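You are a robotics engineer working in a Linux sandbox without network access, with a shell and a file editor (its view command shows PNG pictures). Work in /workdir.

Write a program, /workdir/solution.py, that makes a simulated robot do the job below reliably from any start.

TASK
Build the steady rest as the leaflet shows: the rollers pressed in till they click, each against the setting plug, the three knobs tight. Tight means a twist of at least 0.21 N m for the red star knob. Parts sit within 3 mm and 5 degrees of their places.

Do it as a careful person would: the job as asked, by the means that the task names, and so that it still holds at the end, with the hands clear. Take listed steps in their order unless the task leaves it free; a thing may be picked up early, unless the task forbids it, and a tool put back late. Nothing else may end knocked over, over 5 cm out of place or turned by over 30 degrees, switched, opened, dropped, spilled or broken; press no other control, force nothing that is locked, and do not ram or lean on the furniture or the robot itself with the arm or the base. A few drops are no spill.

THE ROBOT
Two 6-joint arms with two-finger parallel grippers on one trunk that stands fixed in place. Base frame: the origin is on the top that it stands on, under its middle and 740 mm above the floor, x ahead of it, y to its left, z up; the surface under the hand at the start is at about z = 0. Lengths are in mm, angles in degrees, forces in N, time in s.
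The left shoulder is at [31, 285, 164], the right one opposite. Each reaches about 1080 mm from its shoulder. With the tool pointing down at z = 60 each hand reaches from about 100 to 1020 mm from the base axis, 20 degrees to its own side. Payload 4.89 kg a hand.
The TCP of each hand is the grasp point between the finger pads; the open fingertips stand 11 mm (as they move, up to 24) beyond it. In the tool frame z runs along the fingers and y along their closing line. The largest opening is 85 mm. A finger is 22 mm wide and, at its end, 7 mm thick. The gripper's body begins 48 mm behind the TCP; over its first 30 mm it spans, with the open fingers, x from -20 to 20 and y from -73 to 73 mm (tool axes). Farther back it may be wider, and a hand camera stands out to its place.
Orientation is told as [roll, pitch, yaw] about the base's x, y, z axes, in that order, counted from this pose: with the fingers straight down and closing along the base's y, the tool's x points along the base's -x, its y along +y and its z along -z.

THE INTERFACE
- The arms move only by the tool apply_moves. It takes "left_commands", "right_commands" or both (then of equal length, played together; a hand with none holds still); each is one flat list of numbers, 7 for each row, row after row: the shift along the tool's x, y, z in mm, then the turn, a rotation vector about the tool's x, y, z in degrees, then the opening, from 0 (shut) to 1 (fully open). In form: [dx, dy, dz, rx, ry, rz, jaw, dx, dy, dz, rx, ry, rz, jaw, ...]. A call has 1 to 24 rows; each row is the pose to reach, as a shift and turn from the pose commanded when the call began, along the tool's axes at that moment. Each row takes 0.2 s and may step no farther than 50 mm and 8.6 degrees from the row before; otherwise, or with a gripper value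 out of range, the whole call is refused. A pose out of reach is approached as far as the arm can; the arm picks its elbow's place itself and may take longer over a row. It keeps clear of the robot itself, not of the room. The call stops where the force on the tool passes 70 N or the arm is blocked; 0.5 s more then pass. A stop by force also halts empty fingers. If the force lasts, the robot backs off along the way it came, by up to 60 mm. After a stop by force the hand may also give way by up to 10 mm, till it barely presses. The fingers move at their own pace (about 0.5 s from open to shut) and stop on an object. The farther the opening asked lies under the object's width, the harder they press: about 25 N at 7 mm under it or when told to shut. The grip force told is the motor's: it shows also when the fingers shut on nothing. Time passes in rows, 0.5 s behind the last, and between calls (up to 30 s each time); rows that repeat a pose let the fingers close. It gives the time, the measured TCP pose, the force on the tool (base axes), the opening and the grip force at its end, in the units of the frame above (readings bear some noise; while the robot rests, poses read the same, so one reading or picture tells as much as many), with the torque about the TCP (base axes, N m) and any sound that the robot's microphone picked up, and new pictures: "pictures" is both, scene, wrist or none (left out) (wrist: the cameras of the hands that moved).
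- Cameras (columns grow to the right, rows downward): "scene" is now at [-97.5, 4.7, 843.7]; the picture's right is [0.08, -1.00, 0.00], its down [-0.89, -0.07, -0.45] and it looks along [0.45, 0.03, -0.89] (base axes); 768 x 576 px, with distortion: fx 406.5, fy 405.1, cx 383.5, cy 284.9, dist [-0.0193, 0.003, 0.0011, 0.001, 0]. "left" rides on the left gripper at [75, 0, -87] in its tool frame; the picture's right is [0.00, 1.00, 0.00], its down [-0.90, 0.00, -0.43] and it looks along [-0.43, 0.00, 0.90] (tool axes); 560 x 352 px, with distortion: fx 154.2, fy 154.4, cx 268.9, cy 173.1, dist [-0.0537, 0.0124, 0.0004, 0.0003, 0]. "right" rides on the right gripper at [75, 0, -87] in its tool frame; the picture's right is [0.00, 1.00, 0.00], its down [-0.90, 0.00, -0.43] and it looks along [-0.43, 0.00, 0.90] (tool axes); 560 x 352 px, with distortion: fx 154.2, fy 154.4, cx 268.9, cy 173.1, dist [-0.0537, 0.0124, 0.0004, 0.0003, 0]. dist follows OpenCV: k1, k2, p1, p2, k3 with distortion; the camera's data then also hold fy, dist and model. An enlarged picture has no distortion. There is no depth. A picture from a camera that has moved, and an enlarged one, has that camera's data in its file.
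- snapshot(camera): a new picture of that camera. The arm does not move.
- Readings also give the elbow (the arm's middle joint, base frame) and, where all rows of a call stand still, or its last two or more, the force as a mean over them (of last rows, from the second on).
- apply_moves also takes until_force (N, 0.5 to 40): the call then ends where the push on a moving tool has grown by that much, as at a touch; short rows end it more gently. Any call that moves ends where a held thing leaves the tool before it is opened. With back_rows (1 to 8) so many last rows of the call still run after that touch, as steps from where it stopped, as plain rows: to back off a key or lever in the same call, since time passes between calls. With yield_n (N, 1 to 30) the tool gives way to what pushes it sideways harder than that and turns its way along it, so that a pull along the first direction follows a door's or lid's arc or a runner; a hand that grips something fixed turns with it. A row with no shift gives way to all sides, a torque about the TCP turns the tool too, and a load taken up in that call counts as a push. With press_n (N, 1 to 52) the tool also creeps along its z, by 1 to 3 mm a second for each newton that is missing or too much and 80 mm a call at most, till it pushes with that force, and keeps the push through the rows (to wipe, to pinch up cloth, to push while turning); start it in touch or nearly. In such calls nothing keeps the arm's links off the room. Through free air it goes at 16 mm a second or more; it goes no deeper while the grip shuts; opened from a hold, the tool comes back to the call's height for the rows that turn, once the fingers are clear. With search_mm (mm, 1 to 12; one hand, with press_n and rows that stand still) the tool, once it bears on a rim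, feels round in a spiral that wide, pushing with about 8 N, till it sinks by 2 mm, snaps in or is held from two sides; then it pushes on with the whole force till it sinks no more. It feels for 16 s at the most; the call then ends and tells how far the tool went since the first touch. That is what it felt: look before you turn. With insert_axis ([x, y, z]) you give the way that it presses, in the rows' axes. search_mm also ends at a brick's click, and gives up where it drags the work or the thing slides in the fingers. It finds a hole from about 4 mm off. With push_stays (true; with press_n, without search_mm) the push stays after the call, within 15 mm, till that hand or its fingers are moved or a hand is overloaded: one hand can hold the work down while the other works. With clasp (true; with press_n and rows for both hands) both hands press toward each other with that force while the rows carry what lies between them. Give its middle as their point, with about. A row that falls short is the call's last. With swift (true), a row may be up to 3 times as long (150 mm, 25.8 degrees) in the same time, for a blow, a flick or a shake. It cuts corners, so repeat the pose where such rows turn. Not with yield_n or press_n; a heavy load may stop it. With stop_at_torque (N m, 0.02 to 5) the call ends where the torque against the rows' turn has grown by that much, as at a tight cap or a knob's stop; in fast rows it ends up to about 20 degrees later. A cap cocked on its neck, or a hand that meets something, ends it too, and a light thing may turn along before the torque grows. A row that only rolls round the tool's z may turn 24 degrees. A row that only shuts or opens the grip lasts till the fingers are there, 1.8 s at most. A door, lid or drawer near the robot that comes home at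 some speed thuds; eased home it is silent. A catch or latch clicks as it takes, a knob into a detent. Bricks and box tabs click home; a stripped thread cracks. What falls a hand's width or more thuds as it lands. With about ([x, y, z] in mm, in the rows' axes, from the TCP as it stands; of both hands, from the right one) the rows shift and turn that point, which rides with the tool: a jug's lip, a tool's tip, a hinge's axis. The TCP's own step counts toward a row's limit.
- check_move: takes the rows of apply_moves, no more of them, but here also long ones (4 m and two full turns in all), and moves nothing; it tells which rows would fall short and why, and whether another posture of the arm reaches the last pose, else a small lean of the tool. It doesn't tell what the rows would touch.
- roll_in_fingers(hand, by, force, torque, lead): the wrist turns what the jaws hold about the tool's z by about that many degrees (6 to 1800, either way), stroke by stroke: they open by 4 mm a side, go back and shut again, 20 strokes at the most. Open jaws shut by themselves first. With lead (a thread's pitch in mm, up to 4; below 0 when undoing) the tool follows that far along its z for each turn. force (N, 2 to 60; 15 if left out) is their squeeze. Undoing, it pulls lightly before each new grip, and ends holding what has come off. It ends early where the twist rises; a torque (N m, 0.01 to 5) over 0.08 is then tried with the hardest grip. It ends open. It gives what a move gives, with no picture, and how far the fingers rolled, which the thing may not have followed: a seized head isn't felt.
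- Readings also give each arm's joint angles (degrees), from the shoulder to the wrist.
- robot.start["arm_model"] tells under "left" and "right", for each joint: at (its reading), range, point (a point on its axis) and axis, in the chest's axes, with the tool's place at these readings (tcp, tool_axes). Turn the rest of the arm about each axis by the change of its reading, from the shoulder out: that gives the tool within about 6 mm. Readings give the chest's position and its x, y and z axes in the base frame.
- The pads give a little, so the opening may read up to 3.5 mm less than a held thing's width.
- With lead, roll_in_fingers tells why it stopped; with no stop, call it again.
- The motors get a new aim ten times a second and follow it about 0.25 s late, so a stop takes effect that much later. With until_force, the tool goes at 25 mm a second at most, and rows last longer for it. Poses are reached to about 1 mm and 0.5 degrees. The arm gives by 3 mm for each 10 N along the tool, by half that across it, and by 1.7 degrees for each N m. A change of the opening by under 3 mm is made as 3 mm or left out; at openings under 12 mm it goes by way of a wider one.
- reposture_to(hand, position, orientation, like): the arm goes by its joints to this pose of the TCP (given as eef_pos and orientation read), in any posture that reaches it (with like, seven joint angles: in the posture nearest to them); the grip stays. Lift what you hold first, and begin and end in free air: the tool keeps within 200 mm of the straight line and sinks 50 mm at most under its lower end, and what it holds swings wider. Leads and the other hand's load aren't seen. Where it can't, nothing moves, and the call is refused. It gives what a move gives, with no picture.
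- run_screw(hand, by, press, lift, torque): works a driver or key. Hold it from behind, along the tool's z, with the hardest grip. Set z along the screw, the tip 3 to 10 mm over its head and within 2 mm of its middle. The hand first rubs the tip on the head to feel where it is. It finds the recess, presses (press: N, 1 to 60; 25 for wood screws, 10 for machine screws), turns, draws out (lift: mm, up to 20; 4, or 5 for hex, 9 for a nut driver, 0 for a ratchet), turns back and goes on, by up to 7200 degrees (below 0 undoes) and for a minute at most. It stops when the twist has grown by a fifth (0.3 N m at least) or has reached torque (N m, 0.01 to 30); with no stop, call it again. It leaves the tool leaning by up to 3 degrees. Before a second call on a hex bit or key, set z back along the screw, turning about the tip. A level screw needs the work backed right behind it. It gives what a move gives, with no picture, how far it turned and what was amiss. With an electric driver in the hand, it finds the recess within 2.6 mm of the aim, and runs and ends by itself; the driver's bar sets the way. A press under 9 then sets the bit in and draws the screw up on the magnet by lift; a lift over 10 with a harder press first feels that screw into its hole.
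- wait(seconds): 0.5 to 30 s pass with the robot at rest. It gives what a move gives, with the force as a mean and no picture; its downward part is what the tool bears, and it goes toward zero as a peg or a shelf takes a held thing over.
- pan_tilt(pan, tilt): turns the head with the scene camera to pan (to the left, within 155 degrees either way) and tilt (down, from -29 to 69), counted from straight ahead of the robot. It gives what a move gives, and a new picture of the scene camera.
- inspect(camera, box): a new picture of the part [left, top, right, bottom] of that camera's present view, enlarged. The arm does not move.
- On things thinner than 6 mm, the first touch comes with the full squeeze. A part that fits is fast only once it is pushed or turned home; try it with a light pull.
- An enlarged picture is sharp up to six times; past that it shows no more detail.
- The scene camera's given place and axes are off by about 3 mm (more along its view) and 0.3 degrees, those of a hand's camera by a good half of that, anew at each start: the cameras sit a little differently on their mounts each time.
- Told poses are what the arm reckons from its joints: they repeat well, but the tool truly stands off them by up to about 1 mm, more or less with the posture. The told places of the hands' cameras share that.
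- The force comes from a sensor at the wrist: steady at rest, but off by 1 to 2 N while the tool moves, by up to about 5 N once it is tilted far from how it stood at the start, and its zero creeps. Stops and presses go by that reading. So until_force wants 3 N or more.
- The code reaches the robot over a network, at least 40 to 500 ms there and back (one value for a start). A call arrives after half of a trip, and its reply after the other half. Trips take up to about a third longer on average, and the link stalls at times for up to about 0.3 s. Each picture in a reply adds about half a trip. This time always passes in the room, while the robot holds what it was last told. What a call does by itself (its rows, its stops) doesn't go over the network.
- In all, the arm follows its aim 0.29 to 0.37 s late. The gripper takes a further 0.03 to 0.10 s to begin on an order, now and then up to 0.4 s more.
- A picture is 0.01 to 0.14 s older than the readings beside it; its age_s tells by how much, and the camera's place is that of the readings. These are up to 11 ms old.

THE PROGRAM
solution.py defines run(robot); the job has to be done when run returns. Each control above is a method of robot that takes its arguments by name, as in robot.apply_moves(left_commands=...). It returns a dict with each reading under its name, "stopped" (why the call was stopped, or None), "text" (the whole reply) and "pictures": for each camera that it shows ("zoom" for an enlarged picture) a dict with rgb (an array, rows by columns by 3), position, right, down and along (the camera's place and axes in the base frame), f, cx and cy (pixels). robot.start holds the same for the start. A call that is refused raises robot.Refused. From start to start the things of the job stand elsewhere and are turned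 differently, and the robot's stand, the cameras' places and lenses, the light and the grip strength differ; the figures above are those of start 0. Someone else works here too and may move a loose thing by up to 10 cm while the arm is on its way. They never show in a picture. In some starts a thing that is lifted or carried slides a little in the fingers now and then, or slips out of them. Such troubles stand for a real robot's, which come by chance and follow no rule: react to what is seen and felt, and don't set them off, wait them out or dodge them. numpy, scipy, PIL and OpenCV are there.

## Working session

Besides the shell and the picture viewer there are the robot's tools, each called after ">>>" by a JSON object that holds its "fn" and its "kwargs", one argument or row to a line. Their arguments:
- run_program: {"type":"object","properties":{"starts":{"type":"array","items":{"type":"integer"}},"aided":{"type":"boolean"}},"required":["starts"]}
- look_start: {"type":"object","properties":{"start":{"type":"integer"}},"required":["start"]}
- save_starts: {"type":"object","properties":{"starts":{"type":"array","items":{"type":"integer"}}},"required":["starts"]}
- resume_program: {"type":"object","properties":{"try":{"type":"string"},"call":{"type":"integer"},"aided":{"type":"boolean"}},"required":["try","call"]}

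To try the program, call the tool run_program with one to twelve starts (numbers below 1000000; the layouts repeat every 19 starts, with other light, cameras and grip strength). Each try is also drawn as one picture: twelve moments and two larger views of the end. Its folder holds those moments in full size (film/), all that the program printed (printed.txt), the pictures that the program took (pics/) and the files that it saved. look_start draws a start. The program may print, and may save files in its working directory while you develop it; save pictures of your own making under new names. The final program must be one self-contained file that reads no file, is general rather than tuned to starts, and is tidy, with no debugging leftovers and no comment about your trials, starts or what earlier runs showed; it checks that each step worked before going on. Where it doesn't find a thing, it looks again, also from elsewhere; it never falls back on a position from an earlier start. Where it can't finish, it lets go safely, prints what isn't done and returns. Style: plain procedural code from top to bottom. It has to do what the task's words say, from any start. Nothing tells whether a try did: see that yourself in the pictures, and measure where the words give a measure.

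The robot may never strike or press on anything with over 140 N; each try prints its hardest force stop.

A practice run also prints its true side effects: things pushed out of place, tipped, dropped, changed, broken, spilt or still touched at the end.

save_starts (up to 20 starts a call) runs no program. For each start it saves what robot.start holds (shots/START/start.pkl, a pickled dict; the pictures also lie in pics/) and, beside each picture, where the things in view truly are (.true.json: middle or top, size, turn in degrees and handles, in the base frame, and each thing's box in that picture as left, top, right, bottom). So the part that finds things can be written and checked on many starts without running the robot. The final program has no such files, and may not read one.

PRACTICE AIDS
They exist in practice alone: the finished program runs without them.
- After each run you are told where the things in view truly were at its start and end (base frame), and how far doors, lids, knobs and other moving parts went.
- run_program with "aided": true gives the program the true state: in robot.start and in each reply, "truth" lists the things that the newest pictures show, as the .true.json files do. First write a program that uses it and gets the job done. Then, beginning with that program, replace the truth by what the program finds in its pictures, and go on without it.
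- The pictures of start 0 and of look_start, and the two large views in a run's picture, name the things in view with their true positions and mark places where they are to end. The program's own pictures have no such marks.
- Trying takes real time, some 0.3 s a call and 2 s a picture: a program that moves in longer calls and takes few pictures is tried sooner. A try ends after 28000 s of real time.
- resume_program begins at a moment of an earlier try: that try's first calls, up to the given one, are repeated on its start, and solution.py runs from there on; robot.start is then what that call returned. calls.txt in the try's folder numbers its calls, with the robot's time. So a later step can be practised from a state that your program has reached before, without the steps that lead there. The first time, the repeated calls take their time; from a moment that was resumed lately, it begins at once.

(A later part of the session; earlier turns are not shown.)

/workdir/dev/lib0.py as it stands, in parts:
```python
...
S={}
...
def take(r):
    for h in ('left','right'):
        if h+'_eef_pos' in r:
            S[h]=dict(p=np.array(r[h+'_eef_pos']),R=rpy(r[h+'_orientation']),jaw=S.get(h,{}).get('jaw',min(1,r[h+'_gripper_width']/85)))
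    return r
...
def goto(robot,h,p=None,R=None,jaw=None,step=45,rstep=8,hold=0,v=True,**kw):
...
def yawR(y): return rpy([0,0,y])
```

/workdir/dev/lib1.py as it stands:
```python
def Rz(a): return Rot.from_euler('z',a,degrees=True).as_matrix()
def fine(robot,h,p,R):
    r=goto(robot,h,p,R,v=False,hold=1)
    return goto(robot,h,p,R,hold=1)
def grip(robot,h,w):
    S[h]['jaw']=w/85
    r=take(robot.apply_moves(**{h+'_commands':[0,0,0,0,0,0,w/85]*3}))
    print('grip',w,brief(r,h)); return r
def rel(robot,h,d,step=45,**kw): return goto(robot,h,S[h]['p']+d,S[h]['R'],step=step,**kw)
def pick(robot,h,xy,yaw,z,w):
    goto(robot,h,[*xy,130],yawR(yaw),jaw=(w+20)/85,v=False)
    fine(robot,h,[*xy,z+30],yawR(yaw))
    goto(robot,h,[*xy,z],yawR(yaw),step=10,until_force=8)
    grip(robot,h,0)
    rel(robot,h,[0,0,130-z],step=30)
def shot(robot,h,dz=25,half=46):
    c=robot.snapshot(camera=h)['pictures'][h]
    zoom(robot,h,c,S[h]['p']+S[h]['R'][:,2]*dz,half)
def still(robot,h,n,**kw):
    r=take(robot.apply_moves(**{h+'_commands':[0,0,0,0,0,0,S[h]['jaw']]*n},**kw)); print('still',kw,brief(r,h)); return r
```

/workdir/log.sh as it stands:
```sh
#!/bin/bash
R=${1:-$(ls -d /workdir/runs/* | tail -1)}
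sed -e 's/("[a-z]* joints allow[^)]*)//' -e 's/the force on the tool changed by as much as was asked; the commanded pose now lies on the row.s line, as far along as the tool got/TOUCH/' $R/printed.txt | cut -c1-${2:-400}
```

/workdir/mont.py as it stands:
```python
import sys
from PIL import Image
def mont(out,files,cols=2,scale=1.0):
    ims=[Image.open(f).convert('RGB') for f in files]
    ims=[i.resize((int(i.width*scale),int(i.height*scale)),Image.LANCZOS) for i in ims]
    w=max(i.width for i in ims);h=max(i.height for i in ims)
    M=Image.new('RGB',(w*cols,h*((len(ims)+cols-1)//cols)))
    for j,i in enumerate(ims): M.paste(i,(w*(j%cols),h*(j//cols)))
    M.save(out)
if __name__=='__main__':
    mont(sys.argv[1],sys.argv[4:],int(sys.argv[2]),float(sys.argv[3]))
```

```bash
cd /workdir; cat > dev/t.py <<'E'
BASE=dict(left=np.array([60,420.]),right=np.array([60,-420.]))
SG=dict(left=1,right=-1)
def psi0(h,p):
    d=np.array(p[:2])-BASE[h]
    return np.degrees(np.arctan2(d[1],d[0])-SG[h]*np.arcsin(min(1,133/np.hypot(*d))))
def arc(robot,h,a1,r=430,z=400):
    d=S[h]['p'][:2]-BASE[h];a0=np.degrees(np.arctan2(d[1],d[0]))
    for a in np.linspace(a0,a1,int(abs(a1-a0)/45)+2)[1:]:
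        p=[*(BASE[h]+r*Rz(a)[:2,0]),z]
        rr=goto(robot,h,p,yawR(psi0(h,p)))
    print(rr[h+'_joint angles'])
def check(robot,h,poses):
    s=S[h];rows=[]
    for p,R in poses: rows+=[*(s['R'].T@(np.array(p)-s['p'])),*Rot.from_matrix(s['R'].T@R).as_rotvec(degrees=True),0.5]
    return robot.check_move(**{h+'_commands':[float(x) for x in rows]})
def run(robot):
    take(robot.start)
    for pan,tilt in ((70,35),(140,35),(-70,35),(-140,35),(0,65)): robot.pan_tilt(pan=pan,tilt=tilt)
    for h in BASE: rel(robot,h,[-60,0,400-S[h]['p'][2]])
    for h in BASE: arc(robot,h,SG[h]*140)
    robot.snapshot(camera='scene')
    for h,pts in (('right',[(31,223),(53,157),(64,91),(85,52),(187,320),(168,290),(231,335),(366,416),(466,384),(100,-39),(67,-113),(275,-448),(259,-370),(311,-258),(248,-238),(215,-57)]),('left',[(81,-281),(123,-271),(275,-448),(259,-370),(67,-113),(218,-320),(31,223),(53,157),(64,91)])):
        arc(robot,h,-SG[h]*40)
        for xy in pts:
            res=[]
            for dy in (-150,-90,-30,30,90,150):
                y=psi0(h,xy)+dy
                r=check(robot,h,[([300,0,200],yawR(psi0(h,[300,0]))),([*xy,150],yawR(psi0(h,xy)+dy/2)),([*xy,120],yawR(y)),([*xy,25],yawR(y))])
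                res.append((round(y),r['text'][:150]))
            print(h,xy,res)
        print(r)
        arc(robot,h,SG[h]*140)
E
cat dev/lib0.py dev/lib1.py dev/t.py > solution.py
```

```text
(no output)
```

>>> {"fn": "run_program", "kwargs": {
  "starts": [16],
  "aided": true
}}

```text
start 16: the program ran to its end; ended at 91 s after 185 calls; force stops 0; side effects: none; picture: runs/008_start16/film.png
truly, at the start (base frame, mm): setting plug middle [67.0, -113.0, 26.0], turned -69.0 degrees; slotted arm middle [135.0, 153.0, 7.0], turned -123.0 degrees; slotted arm middle [31.0, 223.0, 7.0], turned 18.0 degrees; slotted arm middle [248.0, 211.0, 7.0], turned -50.0 degrees; bronze roller middle [400.0, -152.0, 12.0], turned 174.0 degrees; red star knob middle [164.0, -220.0, 12.0], turned 1.0 degrees; bronze roller middle [288.0, -196.0, 12.0], turned 0.0 degrees; red star knob middle [221.0, -292.0, 12.0], turned -104.0 degrees; bronze roller middle [309.0, -301.0, 12.0], turned 47.0 degrees; red star knob middle [81.0, -281.0, 12.0], turned -121.0 degrees; leaflet middle [559.0, -10.0, 133.0], turned -90.0 degrees; brass clamp collar middle [280.0, -710.0, 7.0], turned -90.0 degrees
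truly, at the end (base frame, mm): setting plug middle [67.0, -113.0, 26.0], turned -69.0 degrees; slotted arm middle [135.0, 153.0, 7.0], turned -123.0 degrees; slotted arm middle [31.0, 223.0, 7.0], turned 18.0 degrees; slotted arm middle [248.0, 211.0, 7.0], turned -50.0 degrees; bronze roller middle [400.0, -152.0, 12.0], turned 174.0 degrees; red star knob middle [164.0, -220.0, 12.0], turned 1.0 degrees; bronze roller middle [288.0, -196.0, 12.0], turned 0.0 degrees; red star knob middle [221.0, -292.0, 12.0], turned -104.0 degrees; bronze roller middle [309.0, -301.0, 12.0], turned 47.0 degrees; red star knob middle [81.0, -281.0, 12.0], turned -121.0 degrees
}, {'name': 'slotted arm', 'centre': [135.0, 153.0, 7.0], 'size': [88.0, 22.0, 14.0], 'yaw': -123.0, 'tilt': 0, 'foot_top_z': [0.0, 14.0]}, {'name': 'slotted arm', 'centre': [31.0, 223.0, 7.0], 'size': [88.0, 22.0, 14.0], 'yaw': 18.0, 'tilt': 0, 'foot_top_z': [0.0, 14.0]}, {'name': 'slotted arm', 'centre': [248.0, 211.0, 7.0], 'size': [88.0, 22.0, 14.0], 'yaw': -50.0, 'tilt': 0, 'foot_top_z': [0.0, 14.0]}, {'name': 'bronze roller', 'centre': [400.0, -152.0, 12.0], 'size': [22.0, 22.0, 24.0], 'yaw': 174.0, 'tilt': 0, 'foot_top_z': [0.0, 24.0]}, {'name': 'red star knob', 'centre': [164.0, -220.0, 12.0], 'size': [30.0, 30.0, 24.0], 'yaw': 1.0, 'tilt': 0, 'foot_top_z': [0.0, 24.0]}, {'name': 'bronze roller', 'centre': [288.0, -196.0, 12.0], 'size': [22.0, 22.0, 24.0], 'yaw': 0.0, 'tilt': 0, 'foot_top_z': [0.0, 24.0]}, {'name': 'red star knob', 'centre': [221.0, -292.0, 12.0], 'size': [30.0, 30.0, 24.0], 'yaw': -104.0, 'tilt': 0, 'foot_top_z': [0.0, 24.0]}, {'name': 'bronze roller', 'centre': [309.0, -301.0, 12.0], 'size': [22.0, 22.0, 24.0], 'yaw': 47.0, 'tilt': 0, 'foot_top_z': [0.0, 24.0]}, {'name': 'red star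 knob', 'centre': [81.0, -281.0, 12.0], 'size': [30.0, 30.0, 24.0], 'yaw': -121.0, 'tilt': 0, 'foot_top_z': [0.0, 24.0]}, {'name': 'leaflet', 'centre': [559.0, -10.0, 133.0], 'size': [420.0, 193.0, 265.0], 'yaw': -90.0, 'tilt': 0, 'foot_top_z': [0.0, 265.0]}], 'pictures': {}}
goto left [488.9 389.3 400. ] -> 81.6 [489.8, 390.3, 397.8] [-0.6, -0.2, -22.2] F [0.0, -0.3, -0.2] T [0.04, 0.0, -0.01] w 85.0 0.0 stop None [("left joints allow a turn about the tool's z of", [130.0, -210.0])]
goto left [424.9 647.4 400. ] -> 83.4 [424.1, 646.7, 400.8] [-0.1, -0.1, 13.9] F [0.3, -0.5, 0.0] T [0.07, 0.05, 0.01] w 85.0 0.0 stop None [("left joints allow a turn about the tool's z of", [130.0, -210.0])]
goto left [221.4 818.6 400. ] -> 85.5 [221.0, 818.1, 399.9] [0.0, -0.2, 50.0] F [0.3, -0.2, -0.2] T [0.05, 0.05, 0.0] w 85.0 0.1 stop None [("left joints allow a turn about the tool's z of", [130.0, -210.0])]
goto left [-43.9 837.3 400. ] -> 88.2 [-41.7, 838.2, 400.4] [0.4, -0.2, 85.9] F [0.0, -0.5, -0.1] T [0.08, 0.0, 0.01] w 85.0 0.0 stop None [("left joints allow a turn about the tool's z of", [140.0, -210.0])]
goto left [-269.4  696.4  400. ] -> 90.8 [-270.5, 697.3, 399.3] [-0.2, 0.2, 122.0] F [0.1, 0.2, 0.1] T [-0.01, 0.01, 0.0] w 85.0 0.1 stop None [("left joints allow a turn about the tool's z of", [130.0, -210.0])]
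[-158.2, -10.4, 0.0, 91.6, 80.9, 89.9, -36.2]
```

```bash
cd /workdir; ./log.sh "" 900 | sed -e 's/ T \[[^]]*\]//' -e "s/the arm would meet the robot's body/BODY/g" | cut -c1-700;  P=$(ls -d runs/*|tail -1)/pics; python3 mont.py view/a.png 3 0.8 $(ls $P/*scene.png | sed -n '2,7p')
```

```text
goto left [500.7 -14.8 400. ] -> 13.4 [501.0, -14.5, 399.7] [0.0, -0.1, 0.0] F [0.1, 0.1, -0.3] w 85.0 0.0 stop None []
goto right [ 499.9 -476.   400. ] -> 14.9 [499.6, -476.2, 399.9] [0.0, -0.3, 0.0] F [0.6, -0.1, -0.2] w 85.0 0.1 stop None []
goto left [486.2 362.7 400. ] -> 17.6 [485.8, 362.7, 400.2] [0.0, -0.2, -25.7] F [0.0, -0.1, -0.1] w 85.0 0.1 stop None []
goto left [435.2 630.1 400. ] -> 19.6 [434.5, 629.9, 400.5] [-0.2, 0.0, 11.4] F [0.2, -0.3, 0.0] w 85.0 0.1 stop None []
goto left [233.7 813.3 400. ] -> 21.7 [234.3, 813.8, 401.1] [0.2, 0.1, 48.1] F [0.1, -0.2, -0.2] w 85.0 0.1 stop None []
goto left [-37.4 838.8 400. ] -> 23.9 [-37.1, 839.4, 400.2] [0.0, -0.1, 85.0] F [0.4, -0.2, 0.2] w 85.0 0.0 stop None []
goto left [-269.4  696.4  400. ] -> 26.1 [-269.5, 696.1, 399.3] [-0.1, -0.1, 122.2] F [0.7, -0.2, -0.3] w 85.0 0.1 stop None []
[-158.3, -10.8, 0.0, 92.0, 81.2, 89.8, -36.1]
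goto right [ 327.6 -756.6  400. ] -> 28.5 [326.5, -756.7, 400.0] [0.2, 0.0, -33.5] F [1.0, 0.5, 0.2] w 85.0 0.1 stop None []
goto right [  16.9 -847.8  400. ] -> 31.6 [18.1, -847.2, 400.2] [-0.2, 0.2, -77.7] F [0.2, -0.3, 0.2] w 85.0 0.0 stop None []
goto right [-269.4 -696.4  400. ] -> 33.9 [-269.5, -695.1, 399.2] [0.3, -0.1, -122.0] F [1.6, 0.1, -0.3] w 85.0 0.1 stop None []
[-158.5, -10.8, 0.0, 92.0, 81.1, 89.6, -36.5]
goto right [ -44.9 -837.   400. ] -> 36.7 [-46.4, -837.7, 400.2] [0.2, -0.1, -86.0] F [1.0, 0.0, 0.0] w 85.0 0.0 stop None []
goto right [ 220.5 -818.9  400. ] -> 38.6 [220.9, -819.8, 398.6] [-0.4, 0.2, -50.3] F [0.5, -0.2, 0.1] w 85.0 0.0 stop None []
goto right [ 424.4 -648.2  400. ] -> 41.2 [424.5, -649.5, 400.7] [0.2, -0.4, -14.0] F [0.3, -0.1, 0.1] w 85.0 0.1 stop None []
goto right [ 489.  -390.2  400. ] -> 43.1 [489.1, -389.5, 400.7] [-0.2, 0.7, 22.2] F [0.6, 0.0, 0.3] w 85.0 0.0 stop None []
goto right [ 389.4 -143.6  400. ] -> 45.1 [390.5, -143.3, 400.8] [-0.2, -0.4, 57.8] F [0.6, -0.5, 0.5] w 85.0 0.1 stop None []
[21.8, -10.8, 0.0, 91.9, 81.6, 90.0, -36.0]
right (31, 223) [(-45, 'every row is in reach'), (15, 'every row is in reach'), (75, 'every row is in reach'), (135, 'every row is in reach'), (195, 'every row is in reach'), (255, 'right hand would fall short: row 3, 4 (row 3: joint 6 at its end (1 is at the shoulder); short by 2.0 mm and 10.0 degrees; another posture of the arm ')]
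right (53, 157) [(-46, 'every row is in reach'), (14, 'every row is in reach'), (74, 'every row is in reach'), (134, 'every row is in reach'), (194, 'every row is in reach'), (254, 'right hand would fall short: row 3, 4 (row 3: joint 6 at its end (1 is at the shoulder); short by 1.0 mm and 8.0 degrees; another posture of the arm r')]
right (64, 91) [(-45, 'every row is in reach'), (15, 'every row is in reach'), (75, 'every row is in reach'), (135, 'every row is in reach'), (195, 'every row is in reach'), (255, 'right hand would fall short: row 3, 4 (row 3: joint 6 at its end (1 is at the shoulder); short by 1.0 mm and 4.0 degrees; another posture of the arm r')]
right (85, 52) [(-47, "right hand would fall short: row 4 (row 4: BODY; short by 37.0 mm and 0.0 degrees; no clear posture reaches the last po"), (13, "right hand would fall short: row 4 (row 4: BODY; short by 19.0 mm and 0.0 degrees; no clear posture reaches the last po"), (73, 'every row is in reach'), (133, "right hand would fall short: row 4 (row 4: BODY; short by 37.0 mm and 0.0 degrees; no clear posture reaches the last po"), (193, 'every row is in reach'), (253, 'right hand would fall short: row 4 (row 4: joint 6 at its end (1 is at the shoulder); short by 71.0 mm and 1.0 degrees; another posture of the arm rea')]
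right (187, 320) [(-60, 'right hand would fall short: row 4 (row 4: the arm would meet the other arm; short by 91.0 mm and 0.0 degrees; no clear posture reaches the last pose '), (0, 'every row is in reach'), (60, "right hand would fall short: row 4 (row 4: BODY; short by 19.0 mm and 0.0 degrees; no clear posture reaches the last po"), (120, 'every row is in reach'), (180, 'every row is in reach'), (240, 'right hand would fall short: row 3, 4 (row 3: joint 6 at its end (1 is at the shoulder); short by 2.0 mm and 14.0 degrees; no clear posture reaches th')]
right (168, 290) [(-58, 'right hand would fall short: row 4 (row 4: the arm would meet the other arm; short by 64.0 mm and 0.0 degrees; no clear posture reaches the last pose '), (2, 'every row is in reach'), (62, "right hand would fall short: row 4 (row 4: BODY; short by 15.0 mm and 0.0 degrees; no clear posture reaches the last po"), (122, 'every row is in reach'), (182, 'every row is in reach'), (242, 'right hand would fall short: row 3, 4 (row 3: joint 6 at its end (1 is at the shoulder); short by 2.0 mm and 13.0 degrees; no clear posture reaches th')]
right (231, 335) [(-63, 'every row is in reach'), (-3, 'every row is in reach'), (57, 'every row is in reach'), (117, 'every row is in reach'), (177, 'every row is in reach'), (237, 'every row is in reach')]
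right (366, 416) [(-72, 'every row is in reach'), (-12, 'every row is in reach'), (48, 'every row is in reach'), (108, 'every row is in reach'), (168, 'every row is in reach'), (228, 'every row is in reach')]
right (466, 384) [(-78, 'right hand would fall short: row 2, 3 (row 2: joint 3 at its end (1 is at the shoulder); short by 6.0 mm and 1.0 degrees; another posture of the arm r'), (-18, 'right hand would fall short: row 2, 3 (row 2: joint 3 at its end (1 is at the shoulder); short by 6.0 mm and 1.0 degrees; another posture of the arm r'), (42, 'right hand would fall short: row 2 (row 2: joint 3 at its end (1 is at the shoulder); short by 6.0 mm and 0.0 degrees; another posture of the arm reac'), (102, 'right hand would fall short: row 2 (row 2: joint 3 at its end (1 is at the shoulder); short by 6.0 mm and 0.0 degrees; another posture of the arm reac'), (162, 'right hand would fall short: row
right (100, -39) [(-46, 'every row is in reach'), (14, 'every row is in reach'), (74, "right hand would fall short: row 4 (row 4: BODY; short by 30.0 mm and 0.0 degrees; no clear posture reaches the last po"), (134, 'every row is in reach'), (194, 'every row is in reach'), (254, "right hand would fall short: row 4 (row 4: BODY; short by 30.0 mm and 0.0 degrees; no clear posture reaches the last po")]
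right (67, -113) [(-36, 'every row is in reach'), (24, 'every row is in reach'), (84, 'every row is in reach'), (144, 'every row is in reach'), (204, 'every row is in reach'), (264, 'every row is in reach')]
right (275, -448) [(-120, "right hand would fall short: row 4 (row 4: BODY; short by 36.0 mm and 0.0 degrees; no clear posture reaches the last po"), (-60, "right hand would fall short: row 4 (row 4: BODY; short by 85.0 mm and 0.0 degrees; no clear posture reaches the last po"), (0, "right hand would fall short: row 4 (row 4: BODY; short by 36.0 mm and 0.0 degrees; no clear posture reaches the last po"), (60, "right hand would fall short: row 4 (row 4: BODY; short by 36.0 mm and 0.0 degrees; no clear posture reaches the last po"), (120, "right hand would fall short: row 4 (row 4: BODY; short by 36.0 mm and 0.0 degrees; no clear posture reaches the last po"), (180, 'right hand would fall shor
right (259, -370) [(-95, "right hand would fall short: row 3, 4 (row 3: BODY; short by 4.0 mm and 10.0 degrees; another posture of the arm reache"), (-35, "right hand would fall short: row 3, 4 (row 3: BODY; short by 14.0 mm and 21.0 degrees; no clear posture reaches the las"), (25, "right hand would fall short: row 2, 3, 4 (row 2: BODY; short by 3.0 mm and 0.0 degrees; another posture of the arm reac"), (85, "right hand would fall short: row 2, 3, 4 (row 2: BODY; short by 10.0 mm and 0.0 degrees; another posture of the arm rea"), (145, "right hand would fall short: row 4 (row 4: BODY; short by 43.0 mm and 0.0 degrees; another posture of the arm reaches t"), (205, 'right hand would fall shor
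right (311, -258) [(-91, 'every row is in reach'), (-31, 'every row is in reach'), (29, 'every row is in reach'), (89, 'every row is in reach'), (149, 'every row is in reach'), (209, 'right hand would fall short: row 3, 4 (row 3: joint 6 at its end (1 is at the shoulder); short by 11.0 mm and 27.0 degrees; another posture of the arm')]
right (248, -238) [(-75, 'every row is in reach'), (-15, 'every row is in reach'), (45, 'every row is in reach'), (105, 'every row is in reach'), (165, 'every row is in reach'), (225, 'right hand would fall short: row 3, 4 (row 3: joint 6 at its end (1 is at the shoulder); short by 14.0 mm and 35.0 degrees; another posture of the arm')]
right (215, -57) [(-63, 'every row is in reach'), (-3, 'every row is in reach'), (57, 'every row is in reach'), (117, 'every row is in reach'), (177, 'every row is in reach'), (237, 'right hand would fall short: row 3, 4 (row 3: joint 6 at its end (1 is at the shoulder); short by 6.0 mm and 14.0 degrees; another posture of the arm ')]
{'stopped': None, 'text': 'right hand would fall short: row 3, 4 (row 3: joint 6 at its end (1 is at the shoulder); short by 6.0 mm and 14.0 degrees; another posture of the arm reaches the last pose)', 'right hand would fall short': 'row 3, 4 (row 3: joint 6 at its end (1 is at the shoulder); short by 6.0 mm and 14.0 degrees; another posture of the arm reaches the last pose)', 'truth': [{'name': 'setting plug', 'centre': [67.0, -113.0, 26.0], 'size': [30.0, 30.0, 52.0], 'yaw': -69.0, 'tilt': 0, 'foot_top_z': [0.0, 52.0]}, {'name': 'slotted arm', 'centre': [135.0, 153.0, 7.0], 'size': [88.0, 22.0, 14.0], 'yaw': -123.0, 'tilt': 0, 'foot_top_z': [0.0, 14.0]}, {'name': 'slotted arm', 'centre': [
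goto right [ 488.3 -457.8  400. ] -> 56.3 [488.1, -457.3, 398.8] [0.2, -0.1, 13.2] F [0.5, -0.1, 0.0] w 85.0 0.0 stop None []
goto right [ 336.2 -749.6  400. ] -> 58.6 [335.4, -748.8, 399.9] [0.3, 0.3, -32.1] F [1.0, -0.2, 0.0] w 85.0 0.0 stop None []
goto right [  22.4 -848.4  400. ] -> 61.0 [21.5, -847.2, 401.1] [0.2, -0.4, -77.3] F [1.0, 0.1, 0.5] w 85.0 0.1 stop None []
goto right [-269.4 -696.4  400. ] -> 64.2 [-268.0, -697.8, 400.8] [-0.2, -0.1, -121.9] F [0.7, 0.1, 0.1] w 85.0 0.1 stop None []
[-157.8, -10.8, 0.0, 91.8, 81.3, 90.1, -35.9]
goto left [-44.2 837.2 400. ] -> 66.8 [-44.5, 836.4, 401.2] [-0.2, -0.1, 86.1] F [0.0, -0.3, -0.4] w 85.0 0.0 stop None []
goto left [221.  818.7 400. ] -> 68.7 [221.5, 817.1, 398.9] [0.4, 0.3, 50.0] F [-0.5, 0.3, -0.1] w 85.0 0.0 stop None []
goto left [424.6 647.9 400. ] -> 71.4 [424.1, 647.5, 402.2] [-0.3, -0.4, 13.7] F [-0.5, -0.2, -0.1] w 85.0 0.1 stop None []
goto left [489.  390.1 400. ] -> 73.4 [488.9, 390.7, 399.3] [0.0, 0.2, -21.8] F [0.1, -0.1, -0.4] w 85.0 0.1 stop None []
goto left [389.4 143.6 400. ] -> 75.2 [388.6, 143.1, 399.4] [0.3, 0.5, -58.1] F [0.4, 0.3, -0.3] w 85.0 0.0 stop None []
[22.2, -10.5, 0.0, 91.7, 81.0, 90.5, -35.9]
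left (81, -281) [(-249, 'left hand would fall short: row 3, 4 (row 3: the arm would meet the other arm; short by 30.0 mm and 283.0 degrees; no clear posture reaches the last p'), (-189, 'left hand would fall short: row 3, 4 (row 3: the arm would meet the other arm; short by 19.0 mm and 29.0 degrees; no clear posture reaches the last po'), (-129, 'every row is in reach'), (-69, 'every row is in reach'), (-9, 'left hand would fall short: row 3, 4 (row 3: the arm would meet the other arm; short by 18.0 mm and 26.0 degrees; no clear posture reaches the last po'), (51, 'left hand would fall short: row 3, 4 (row 3: the arm would meet the other arm; short by 30.0 mm and 75.0 degrees; no clear postu
left (123, -271) [(-246, 'left hand would fall short: row 3, 4 (row 3: joint 6 at its end (1 is at the shoulder); short by 2.0 mm and 12.0 degrees; another posture of the arm r'), (-186, "left hand would fall short: row 4 (row 4: BODY; short by 19.0 mm and 0.0 degrees; no clear posture reaches the last pos"), (-126, 'every row is in reach'), (-66, 'every row is in reach'), (-6, "left hand would fall short: row 4 (row 4: BODY; short by 19.0 mm and 0.0 degrees; no clear posture reaches the last pos"), (54, 'left hand would fall short: row 4 (row 4: the arm would meet the other arm; short by 67.0 mm and 0.0 degrees; no clear posture reaches the last pose f')]
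left (275, -448) [(-235, 'every row is in reach'), (-175, 'every row is in reach'), (-115, 'every row is in reach'), (-55, 'every row is in reach'), (5, 'every row is in reach'), (65, 'every row is in reach')]
left (259, -370) [(-235, 'every row is in reach'), (-175, 'every row is in reach'), (-115, 'every row is in reach'), (-55, 'every row is in reach'), (5, 'every row is in reach'), (65, 'every row is in reach')]
left (67, -113) [(-254, 'left hand would fall short: row 3, 4 (row 3: joint 6 at its end (1 is at the shoulder); short by 1.0 mm and 5.0 degrees; another posture of the arm re'), (-194, 'every row is in reach'), (-134, 'every row is in reach'), (-74, 'every row is in reach'), (-14, 'every row is in reach'), (46, 'every row is in reach')]
left (218, -320) [(-238, 'every row is in reach'), (-178, 'every row is in reach'), (-118, 'every row is in reach'), (-58, 'every row is in reach'), (2, 'every row is in reach'), (62, 'every row is in reach')]
left (31, 223) [(-290, "left hand would fall short: row 3, 4 (row 3: BODY; short by 26.0 mm and 249.0 degrees; another posture of the arm reach"), (-230, "left hand would fall short: row 4 (row 4: BODY; short by 49.0 mm and 0.0 degrees; another posture of the arm reaches th"), (-170, "left hand would fall short: row 2, 3, 4 (row 2: BODY; short by 18.0 mm and 4.0 degrees; another posture of the arm reac"), (-110, "left hand would fall short: row 2, 3, 4 (row 2: BODY; short by 14.0 mm and 2.0 degrees; another posture of the arm reac"), (-50, "left hand would fall short: row 3, 4 (row 3: BODY; short by 18.0 mm and 27.0 degrees; no clear posture reaches the last"), (10, "left hand would fall sho
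left (53, 157) [(-272, 'every row is in reach'), (-212, 'every row is in reach'), (-152, 'every row is in reach'), (-92, 'every row is in reach'), (-32, 'every row is in reach'), (28, 'every row is in reach')]
left (64, 91) [(-263, 'every row is in reach'), (-203, "left hand would fall short: row 4 (row 4: BODY; short by 12.0 mm and 0.0 degrees; no clear posture reaches the last pos"), (-143, 'every row is in reach'), (-83, 'every row is in reach'), (-23, "left hand would fall short: row 4 (row 4: BODY; short by 9.0 mm and 0.0 degrees; no clear posture reaches the last pose"), (37, 'every row is in reach')]
{'stopped': None, 'text': 'every row is in reach', 'every row is in reach': '', 'truth': [{'name': 'setting plug', 'centre': [67.0, -113.0, 26.0], 'size': [30.0, 30.0, 52.0], 'yaw': -69.0, 'tilt': 0, 'foot_top_z': [0.0, 52.0]}, {'name': 'slotted arm', 'centre': [135.0, 153.0, 7.0], 'size': [88.0, 22.0, 14.0], 'yaw': -123.0, 'tilt': 0, 'foot_top_z': [0.0, 14.0]}, {'name': 'slotted arm', 'centre': [31.0, 223.0, 7.0], 'size': [88.0, 22.0, 14.0], 'yaw': 18.0, 'tilt': 0, 'foot_top_z': [0.0, 14.0]}, {'name': 'slotted arm', 'centre': [248.0, 211.0, 7.0], 'size': [88.0, 22.0, 14.0], 'yaw': -50.0, 'tilt': 0, 'foot_top_z': [0.0, 14.0]}, {'name': 'bronze roller', 'centre': [400.0, -152.0, 12.0], 'size'
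goto left [488.9 389.3 400. ] -> 81.6 [489.8, 390.3, 397.8] [-0.6, -0.2, -22.2] F [0.0, -0.3, -0.2] w 85.0 0.0 stop None []
goto left [424.9 647.4 400. ] -> 83.4 [424.1, 646.7, 400.8] [-0.1, -0.1, 13.9] F [0.3, -0.5, 0.0] w 85.0 0.0 stop None []
goto left [221.4 818.6 400. ] -> 85.5 [221.0, 818.1, 399.9] [0.0, -0.2, 50.0] F [0.3, -0.2, -0.2] w 85.0 0.1 stop None []
goto left [-43.9 837.3 400. ] -> 88.2 [-41.7, 838.2, 400.4] [0.4, -0.2, 85.9] F [0.0, -0.5, -0.1] w 85.0 0.0 stop None []
goto left [-269.4  696.4  400. ] -> 90.8 [-270.5, 697.3, 399.3] [-0.2, 0.2, 122.0] F [0.1, 0.2, 0.1] w 85.0 0.1 stop None []
[-158.2, -10.4, 0.0, 91.6, 80.9, 89.9, -36.2]
```

View /workdir/view/a.png

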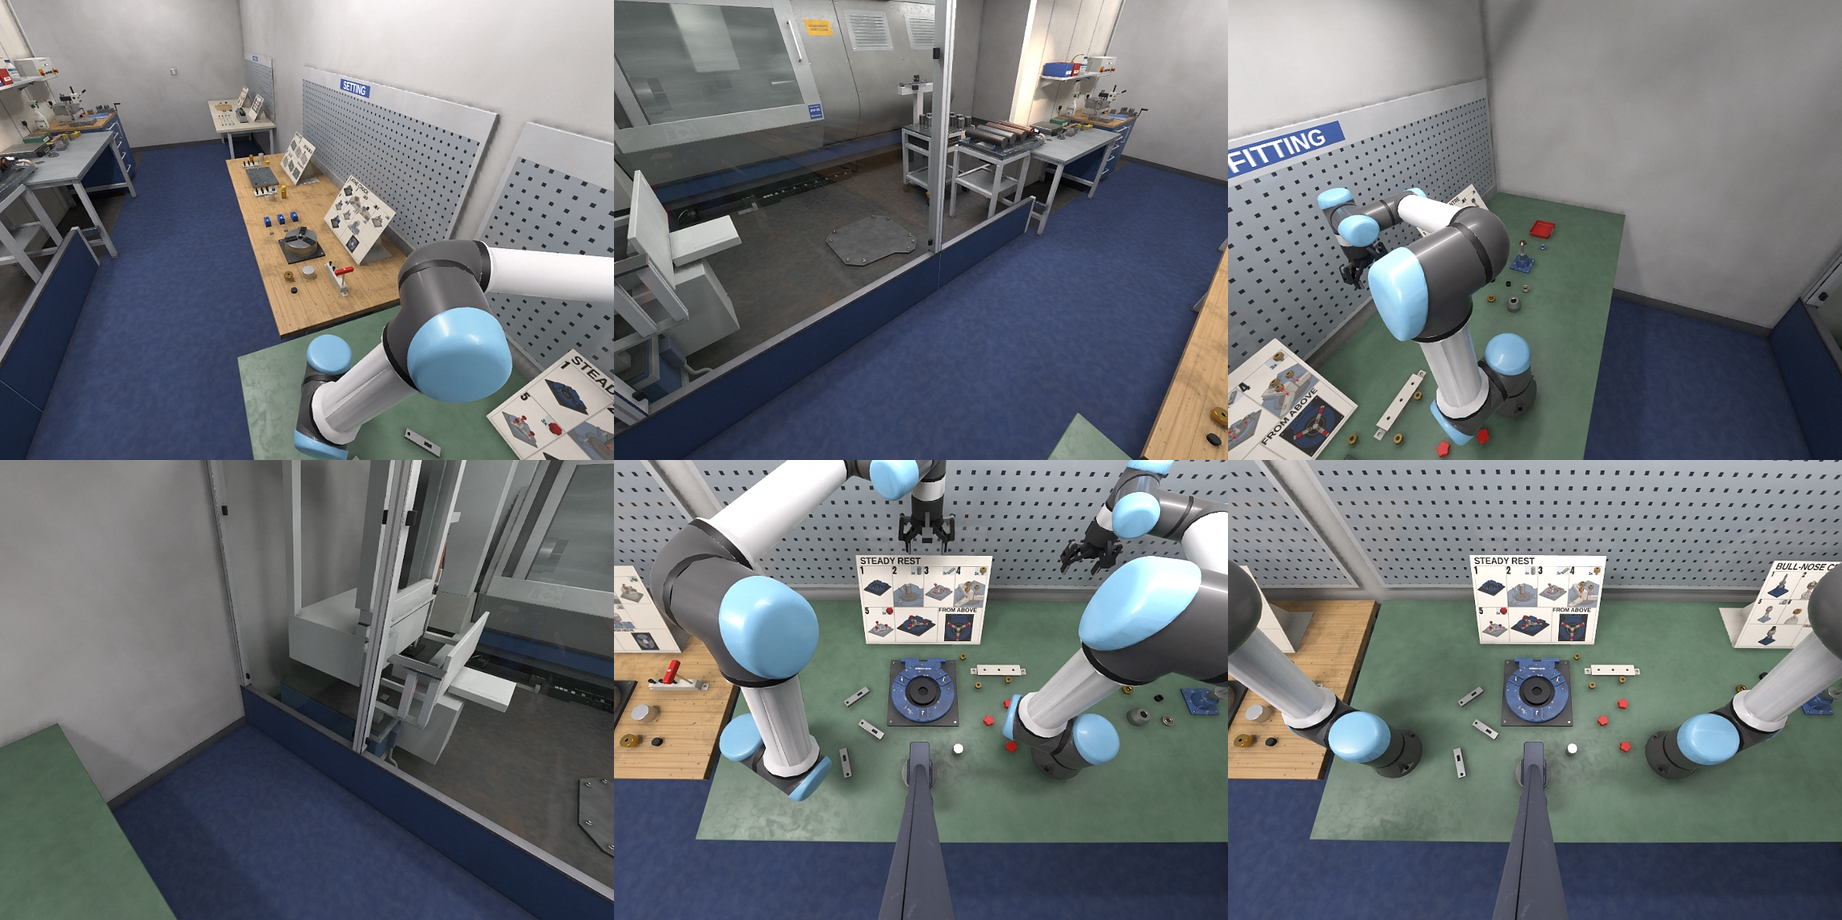

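```bash
cd /workdir; cat > dev/a_head.py <<'E'
"""Builds the steady rest: the setting plug, three slotted arms, three rollers, three knobs.

Lengths are in mm, angles in degrees. One hand works at a time; the other is swung back.
A hand's pose is [x, y, z, yaw, pitch]: pitch leans the hand about the fingers' closing line,
the camera's side going up when it is positive. A part's own frame has its origin at the
middle of its foot and z up as it sits in the finished rest.
"""
import cv2
import numpy as np
from scipy.spatial.transform import Rotation

DOWN = np.diag([-1.0, 1.0, -1.0])
UP = np.array([0.0, 0.0, 1.0])
SIDE = {"left": 1, "right": -1}
OTHER = {"left": "right", "right": "left"}
E
cat > dev/c_motion.py <<'E'


# ---------------------------------------------------------------- moving the hands

def turn(axis, angle):
    return Rotation.from_euler(axis, angle, degrees=True).as_matrix()


def heading(angle):
    return turn("z", angle)[:, 0]


def bearing(vector):
    return np.degrees(np.arctan2(vector[1], vector[0]))


def wrap(angle, period=360):
    return (angle + period / 2) % period - period / 2


def tool_axes(pose):
    return turn("z", pose[3]) @ DOWN @ turn("y", pose[4])


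def wrist_zero(hand, pose):
    """The yaw at which the hand's last joint is in the middle of its range."""
    reach = (pose[:3] - 240 * tool_axes(pose)[:, 2])[:2] - hand["base"]
    offset = np.arcsin(min(1.0, hand["offset"] / np.hypot(*reach)))
    side = SIDE[hand["name"]]
    return wrap(bearing(reach) + 20 * side) - 20 * side + side * np.degrees(offset)


def note(hand, reply):
    """Keeps the hand's readings from a reply."""
    name = hand["name"]
    hand["at"] = np.array(reply[name + "_eef_pos"], float)
    hand["axes"] = turn("xyz", reply[name + "_orientation"]) @ DOWN
    hand["force"] = np.array(reply[name + "_force"], float)
    hand["twist"] = reply[name + "_ft_torque"][2]
    hand["width"] = reply[name + "_gripper_width"]
    hand["heard"] += str(reply.get("heard", ""))
    hand["stopped"] = reply["stopped"]


def adopt_reading(hand):
    """Takes the measured pose as the commanded one."""
    axes = hand["axes"]
    yaw = hand["pose"][3] + wrap(bearing(axes[:, 1]) - 90 - hand["pose"][3])
    pitch = np.degrees(np.arctan2(axes[2, 0], -axes[2, 2]))
    hand["pose"] = np.array([*hand["at"], yaw, pitch])
    hand["aim_axes"] = axes


def new_hand(robot, name):
    model = robot.start["arm_model"][name]
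    points = np.array(model["point"]) + robot.start["chest position"]
    picture = robot.start["pictures"][name]
    hand = {"robot": robot, "name": name, "base": points[0, :2], "heard": "", "opening": 85.0,
            "offset": abs((points[5] - points[0]) @ model["axis"][1]),
            "pose": np.zeros(5), "mount": np.zeros(6), "frame": None, "lens": picture}
    note(hand, robot.start)
    adopt_reading(hand)
    hand["eye"] = hand["axes"].T @ (picture["position"] - hand["at"])
    hand["eye_axes"] = view_axes(picture) @ hand["axes"]
    return hand


def rows_for(hand, poses):
    rows = []
    for pose in poses:
        shift = hand["aim_axes"].T @ (pose[:3] - hand["pose"][:3])
        rotation = Rotation.from_matrix(hand["aim_axes"].T @ tool_axes(pose))
        rows += [*shift, *rotation.as_rotvec(degrees=True), min(1.0, hand["opening"] / 85)]
    return [float(value) for value in rows]


def steps_along(start, waypoints, step, turn_step):
    poses = []
    for goal in waypoints:
        change = np.array(goal, float) - start
        count = int(np.ceil(max(np.linalg.norm(change[:3]) / step, np.hypot(*change[3:]) / turn_step, 1)))
        poses += [start + change * (i + 1) / count for i in range(count)]
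        start = poses[-1]
    return poses


def move(hand, *waypoints, step=45.0, turn_step=8.0, settle=0, **options):
    """Moves through the waypoints; False if the move was stopped or fell short."""
    poses = steps_along(hand["pose"], waypoints, step, turn_step)
    poses += poses[-1:] * settle
    while poses:
        count = 1
        while count < min(24, len(poses)) and np.abs(poses[count] - hand["pose"])[3:].sum() < 170:
            count += 1
        batch, poses = poses[:count], poses[count:]
        reply = hand["robot"].apply_moves(**{hand["name"] + "_commands": rows_for(hand, batch)}, **options)
        note(hand, reply)
        nearest = min(batch, key=lambda pose: np.linalg.norm(pose[:3] - hand["at"])
                      + abs(wrap(bearing(hand["axes"][:, 1]) - 90 - pose[3])))
        if reply["stopped"] or "out of reach" in reply["text"]:
            hand["pose"] = nearest
            adopt_reading(hand)
            return False
        hand["pose"], hand["aim_axes"] = batch[-1].copy(), tool_axes(batch[-1])
        miss = hand["at"] - hand["pose"][:3]
        if np.linalg.norm(hand["force"]) < 5:
            hand["pose"][:3] += miss * (1.0 if np.linalg.norm(miss) > 2.5 else 0.25)
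    return True


def raised(pose, by):
    return np.array(pose, float) + [0, 0, by, 0, 0]


def at_height(pose, z):
    return raised(pose, z - pose[2])


def swing(hand, direction):
    """Swings the hand round its base, high over the bench, to point that way."""
    high = at_height(hand["pose"], 400)
    start = bearing(high[:2] - hand["base"])
    path = [high]
    for angle in np.linspace(start, direction, int(abs(direction - start) / 25) + 2):
        pose = np.array([*(hand["base"] + 430 * heading(angle)[:2]), 400, 0, 0])
        pose[3] = wrist_zero(hand, pose)
        path.append(pose)
    return move(hand, *path)
E
cat > dev/b_cam.py <<'E'


# ---------------------------------------------------------------- cameras

def view_axes(picture):
    return np.array([picture["right"], picture["down"], picture["along"]], float)


def project(picture, points):
    local = (np.atleast_2d(points) - picture["position"]) @ view_axes(picture).T
    depth = np.maximum(local[:, 2], 1.0)
    x, y = local[:, 0] / depth, local[:, 1] / depth
    if picture.get("dist") is not None:
        k1, k2, p1, p2, k3 = picture["dist"]
        r2 = np.minimum(x * x + y * y, 6.0)
        radial = 1 + r2 * (k1 + r2 * (k2 + r2 * k3))
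        x, y = (x * radial + 2 * p1 * x * y + p2 * (r2 + 2 * x * x),
                y * radial + p1 * (r2 + 2 * y * y) + 2 * p2 * x * y)
    return np.c_[picture["cx"] + picture["f"] * x, picture["cy"] + picture.get("fy", picture["f"]) * y]


def enlarge(robot, camera, view, points):
    """An enlarged picture that holds these points, as far as the camera's view does."""
    height, width = view["rgb"].shape[:2]
    pixels = project(view, points)
    low, high = pixels.min(0), pixels.max(0)
    scale = np.clip(max((high - low) / [width, height]), 1 / 6, 0.9)
    half = scale * np.array([width, height]) / 2
    middle = np.clip((low + high) / 2, half, [width, height] - half)
    box = [int(value) for value in (*(middle - half), *(middle + half))]
    return robot.inspect(camera=camera, box=box)["pictures"]["zoom"]


def square(centre, half, z):
    return np.array([[centre[0] + a * half, centre[1] + b * half, z] for a in (-1, 1) for b in (-1, 1)])


def remount(picture, hand, mount):
    """The picture with its camera shifted and turned on the hand by the mount's errors."""
    axes = view_axes(picture)
    tool = axes.T @ hand["eye_axes"]
    axes = axes @ Rotation.from_rotvec(tool @ mount[3:], degrees=True).as_matrix().T
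    return dict(picture, position=picture["position"] + tool @ mount[:3],
                right=axes[0], down=axes[1], along=axes[2])


def hand_picture(hand, centre, radius):
    """An enlarged picture of a ball of that radius, from the hand's camera."""
    axes = hand["eye_axes"] @ hand["axes"].T
    view = dict(hand["lens"], position=hand["at"] + hand["axes"] @ hand["eye"],
                right=axes[0], down=axes[1], along=axes[2])
    corners = centre + radius * np.vstack([axes[:2], -axes[:2]])
    return remount(enlarge(hand["robot"], hand["name"], view, corners), hand, hand["mount"])
E
cat > dev/t.py <<'E'
import pickle
def run(robot):
    H={n:new_hand(robot,n) for n in SIDE}
    print([ (h['offset'],h['eye'],h['eye_axes']) for h in H.values()])
    for h in H.values(): swing(h,140*SIDE[h['name']])
    r=robot.pan_tilt(pan=0,tilt=62)
    sc=r['pictures']['scene']; T=r['truth']
    for y in (230,-270): enlarge(robot,'scene',sc,np.array([[-30,y-290,0],[-30,y+290,0],[680,y-290,0],[680,y+290,50]]))
    rgb=sc['rgb'].astype(int)
    X,Y=np.meshgrid(np.arange(150,500,4.),np.arange(-250,300,4.));P=np.c_[X.ravel(),Y.ravel(),0*X.ravel()+32]
    uv=project(sc,P).round().astype(int);c=rgb[uv[:,1],uv[:,0]];m=(c[:,2]>c[:,0]*1.4)&(c[:,2]>c[:,1]*1.15)
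    C=np.array([P[m,0].mean()-12,P[m,1].mean(),32]);print(C)
    h=H['right'];swing(h,30)
    z0=wrist_zero(h,np.array([*C,0,0]))
    for dy in (-110,0,110):
        yaw=z0+dy
        move(h,[*(C[:2]+45*heading(yaw)[:2]),165,yaw,0],settle=1)
        hand_picture(h,C,112)
    for t in T:
        p=np.array(t['centre'])
        if t['name'] in ('setting plug','slotted arm','bronze roller','red star knob') and np.hypot(*(p[:2]-h['base']))>260:
            yaw=wrist_zero(h,np.array([*p,0,0]))+(-30 if p[0]>450 else 40)
            ok=move(h,[*p[:2],p[2]+95,yaw,0],settle=1)
            print(t,ok,h['at'])
            hand_picture(h,p,60)
            if t['tilt']:
                move(h,[*(p[:2]+60*heading(yaw)[:2]),p[2]+95,yaw,0],settle=1)
                hand_picture(h,p,35)
                move(h,[*p[:2],p[2]+95,yaw+70,0],settle=1)
                hand_picture(h,p,35)
E
cat dev/a_head.py dev/b_cam.py dev/c_motion.py dev/t.py > solution.py
```

```text
(no output)
```

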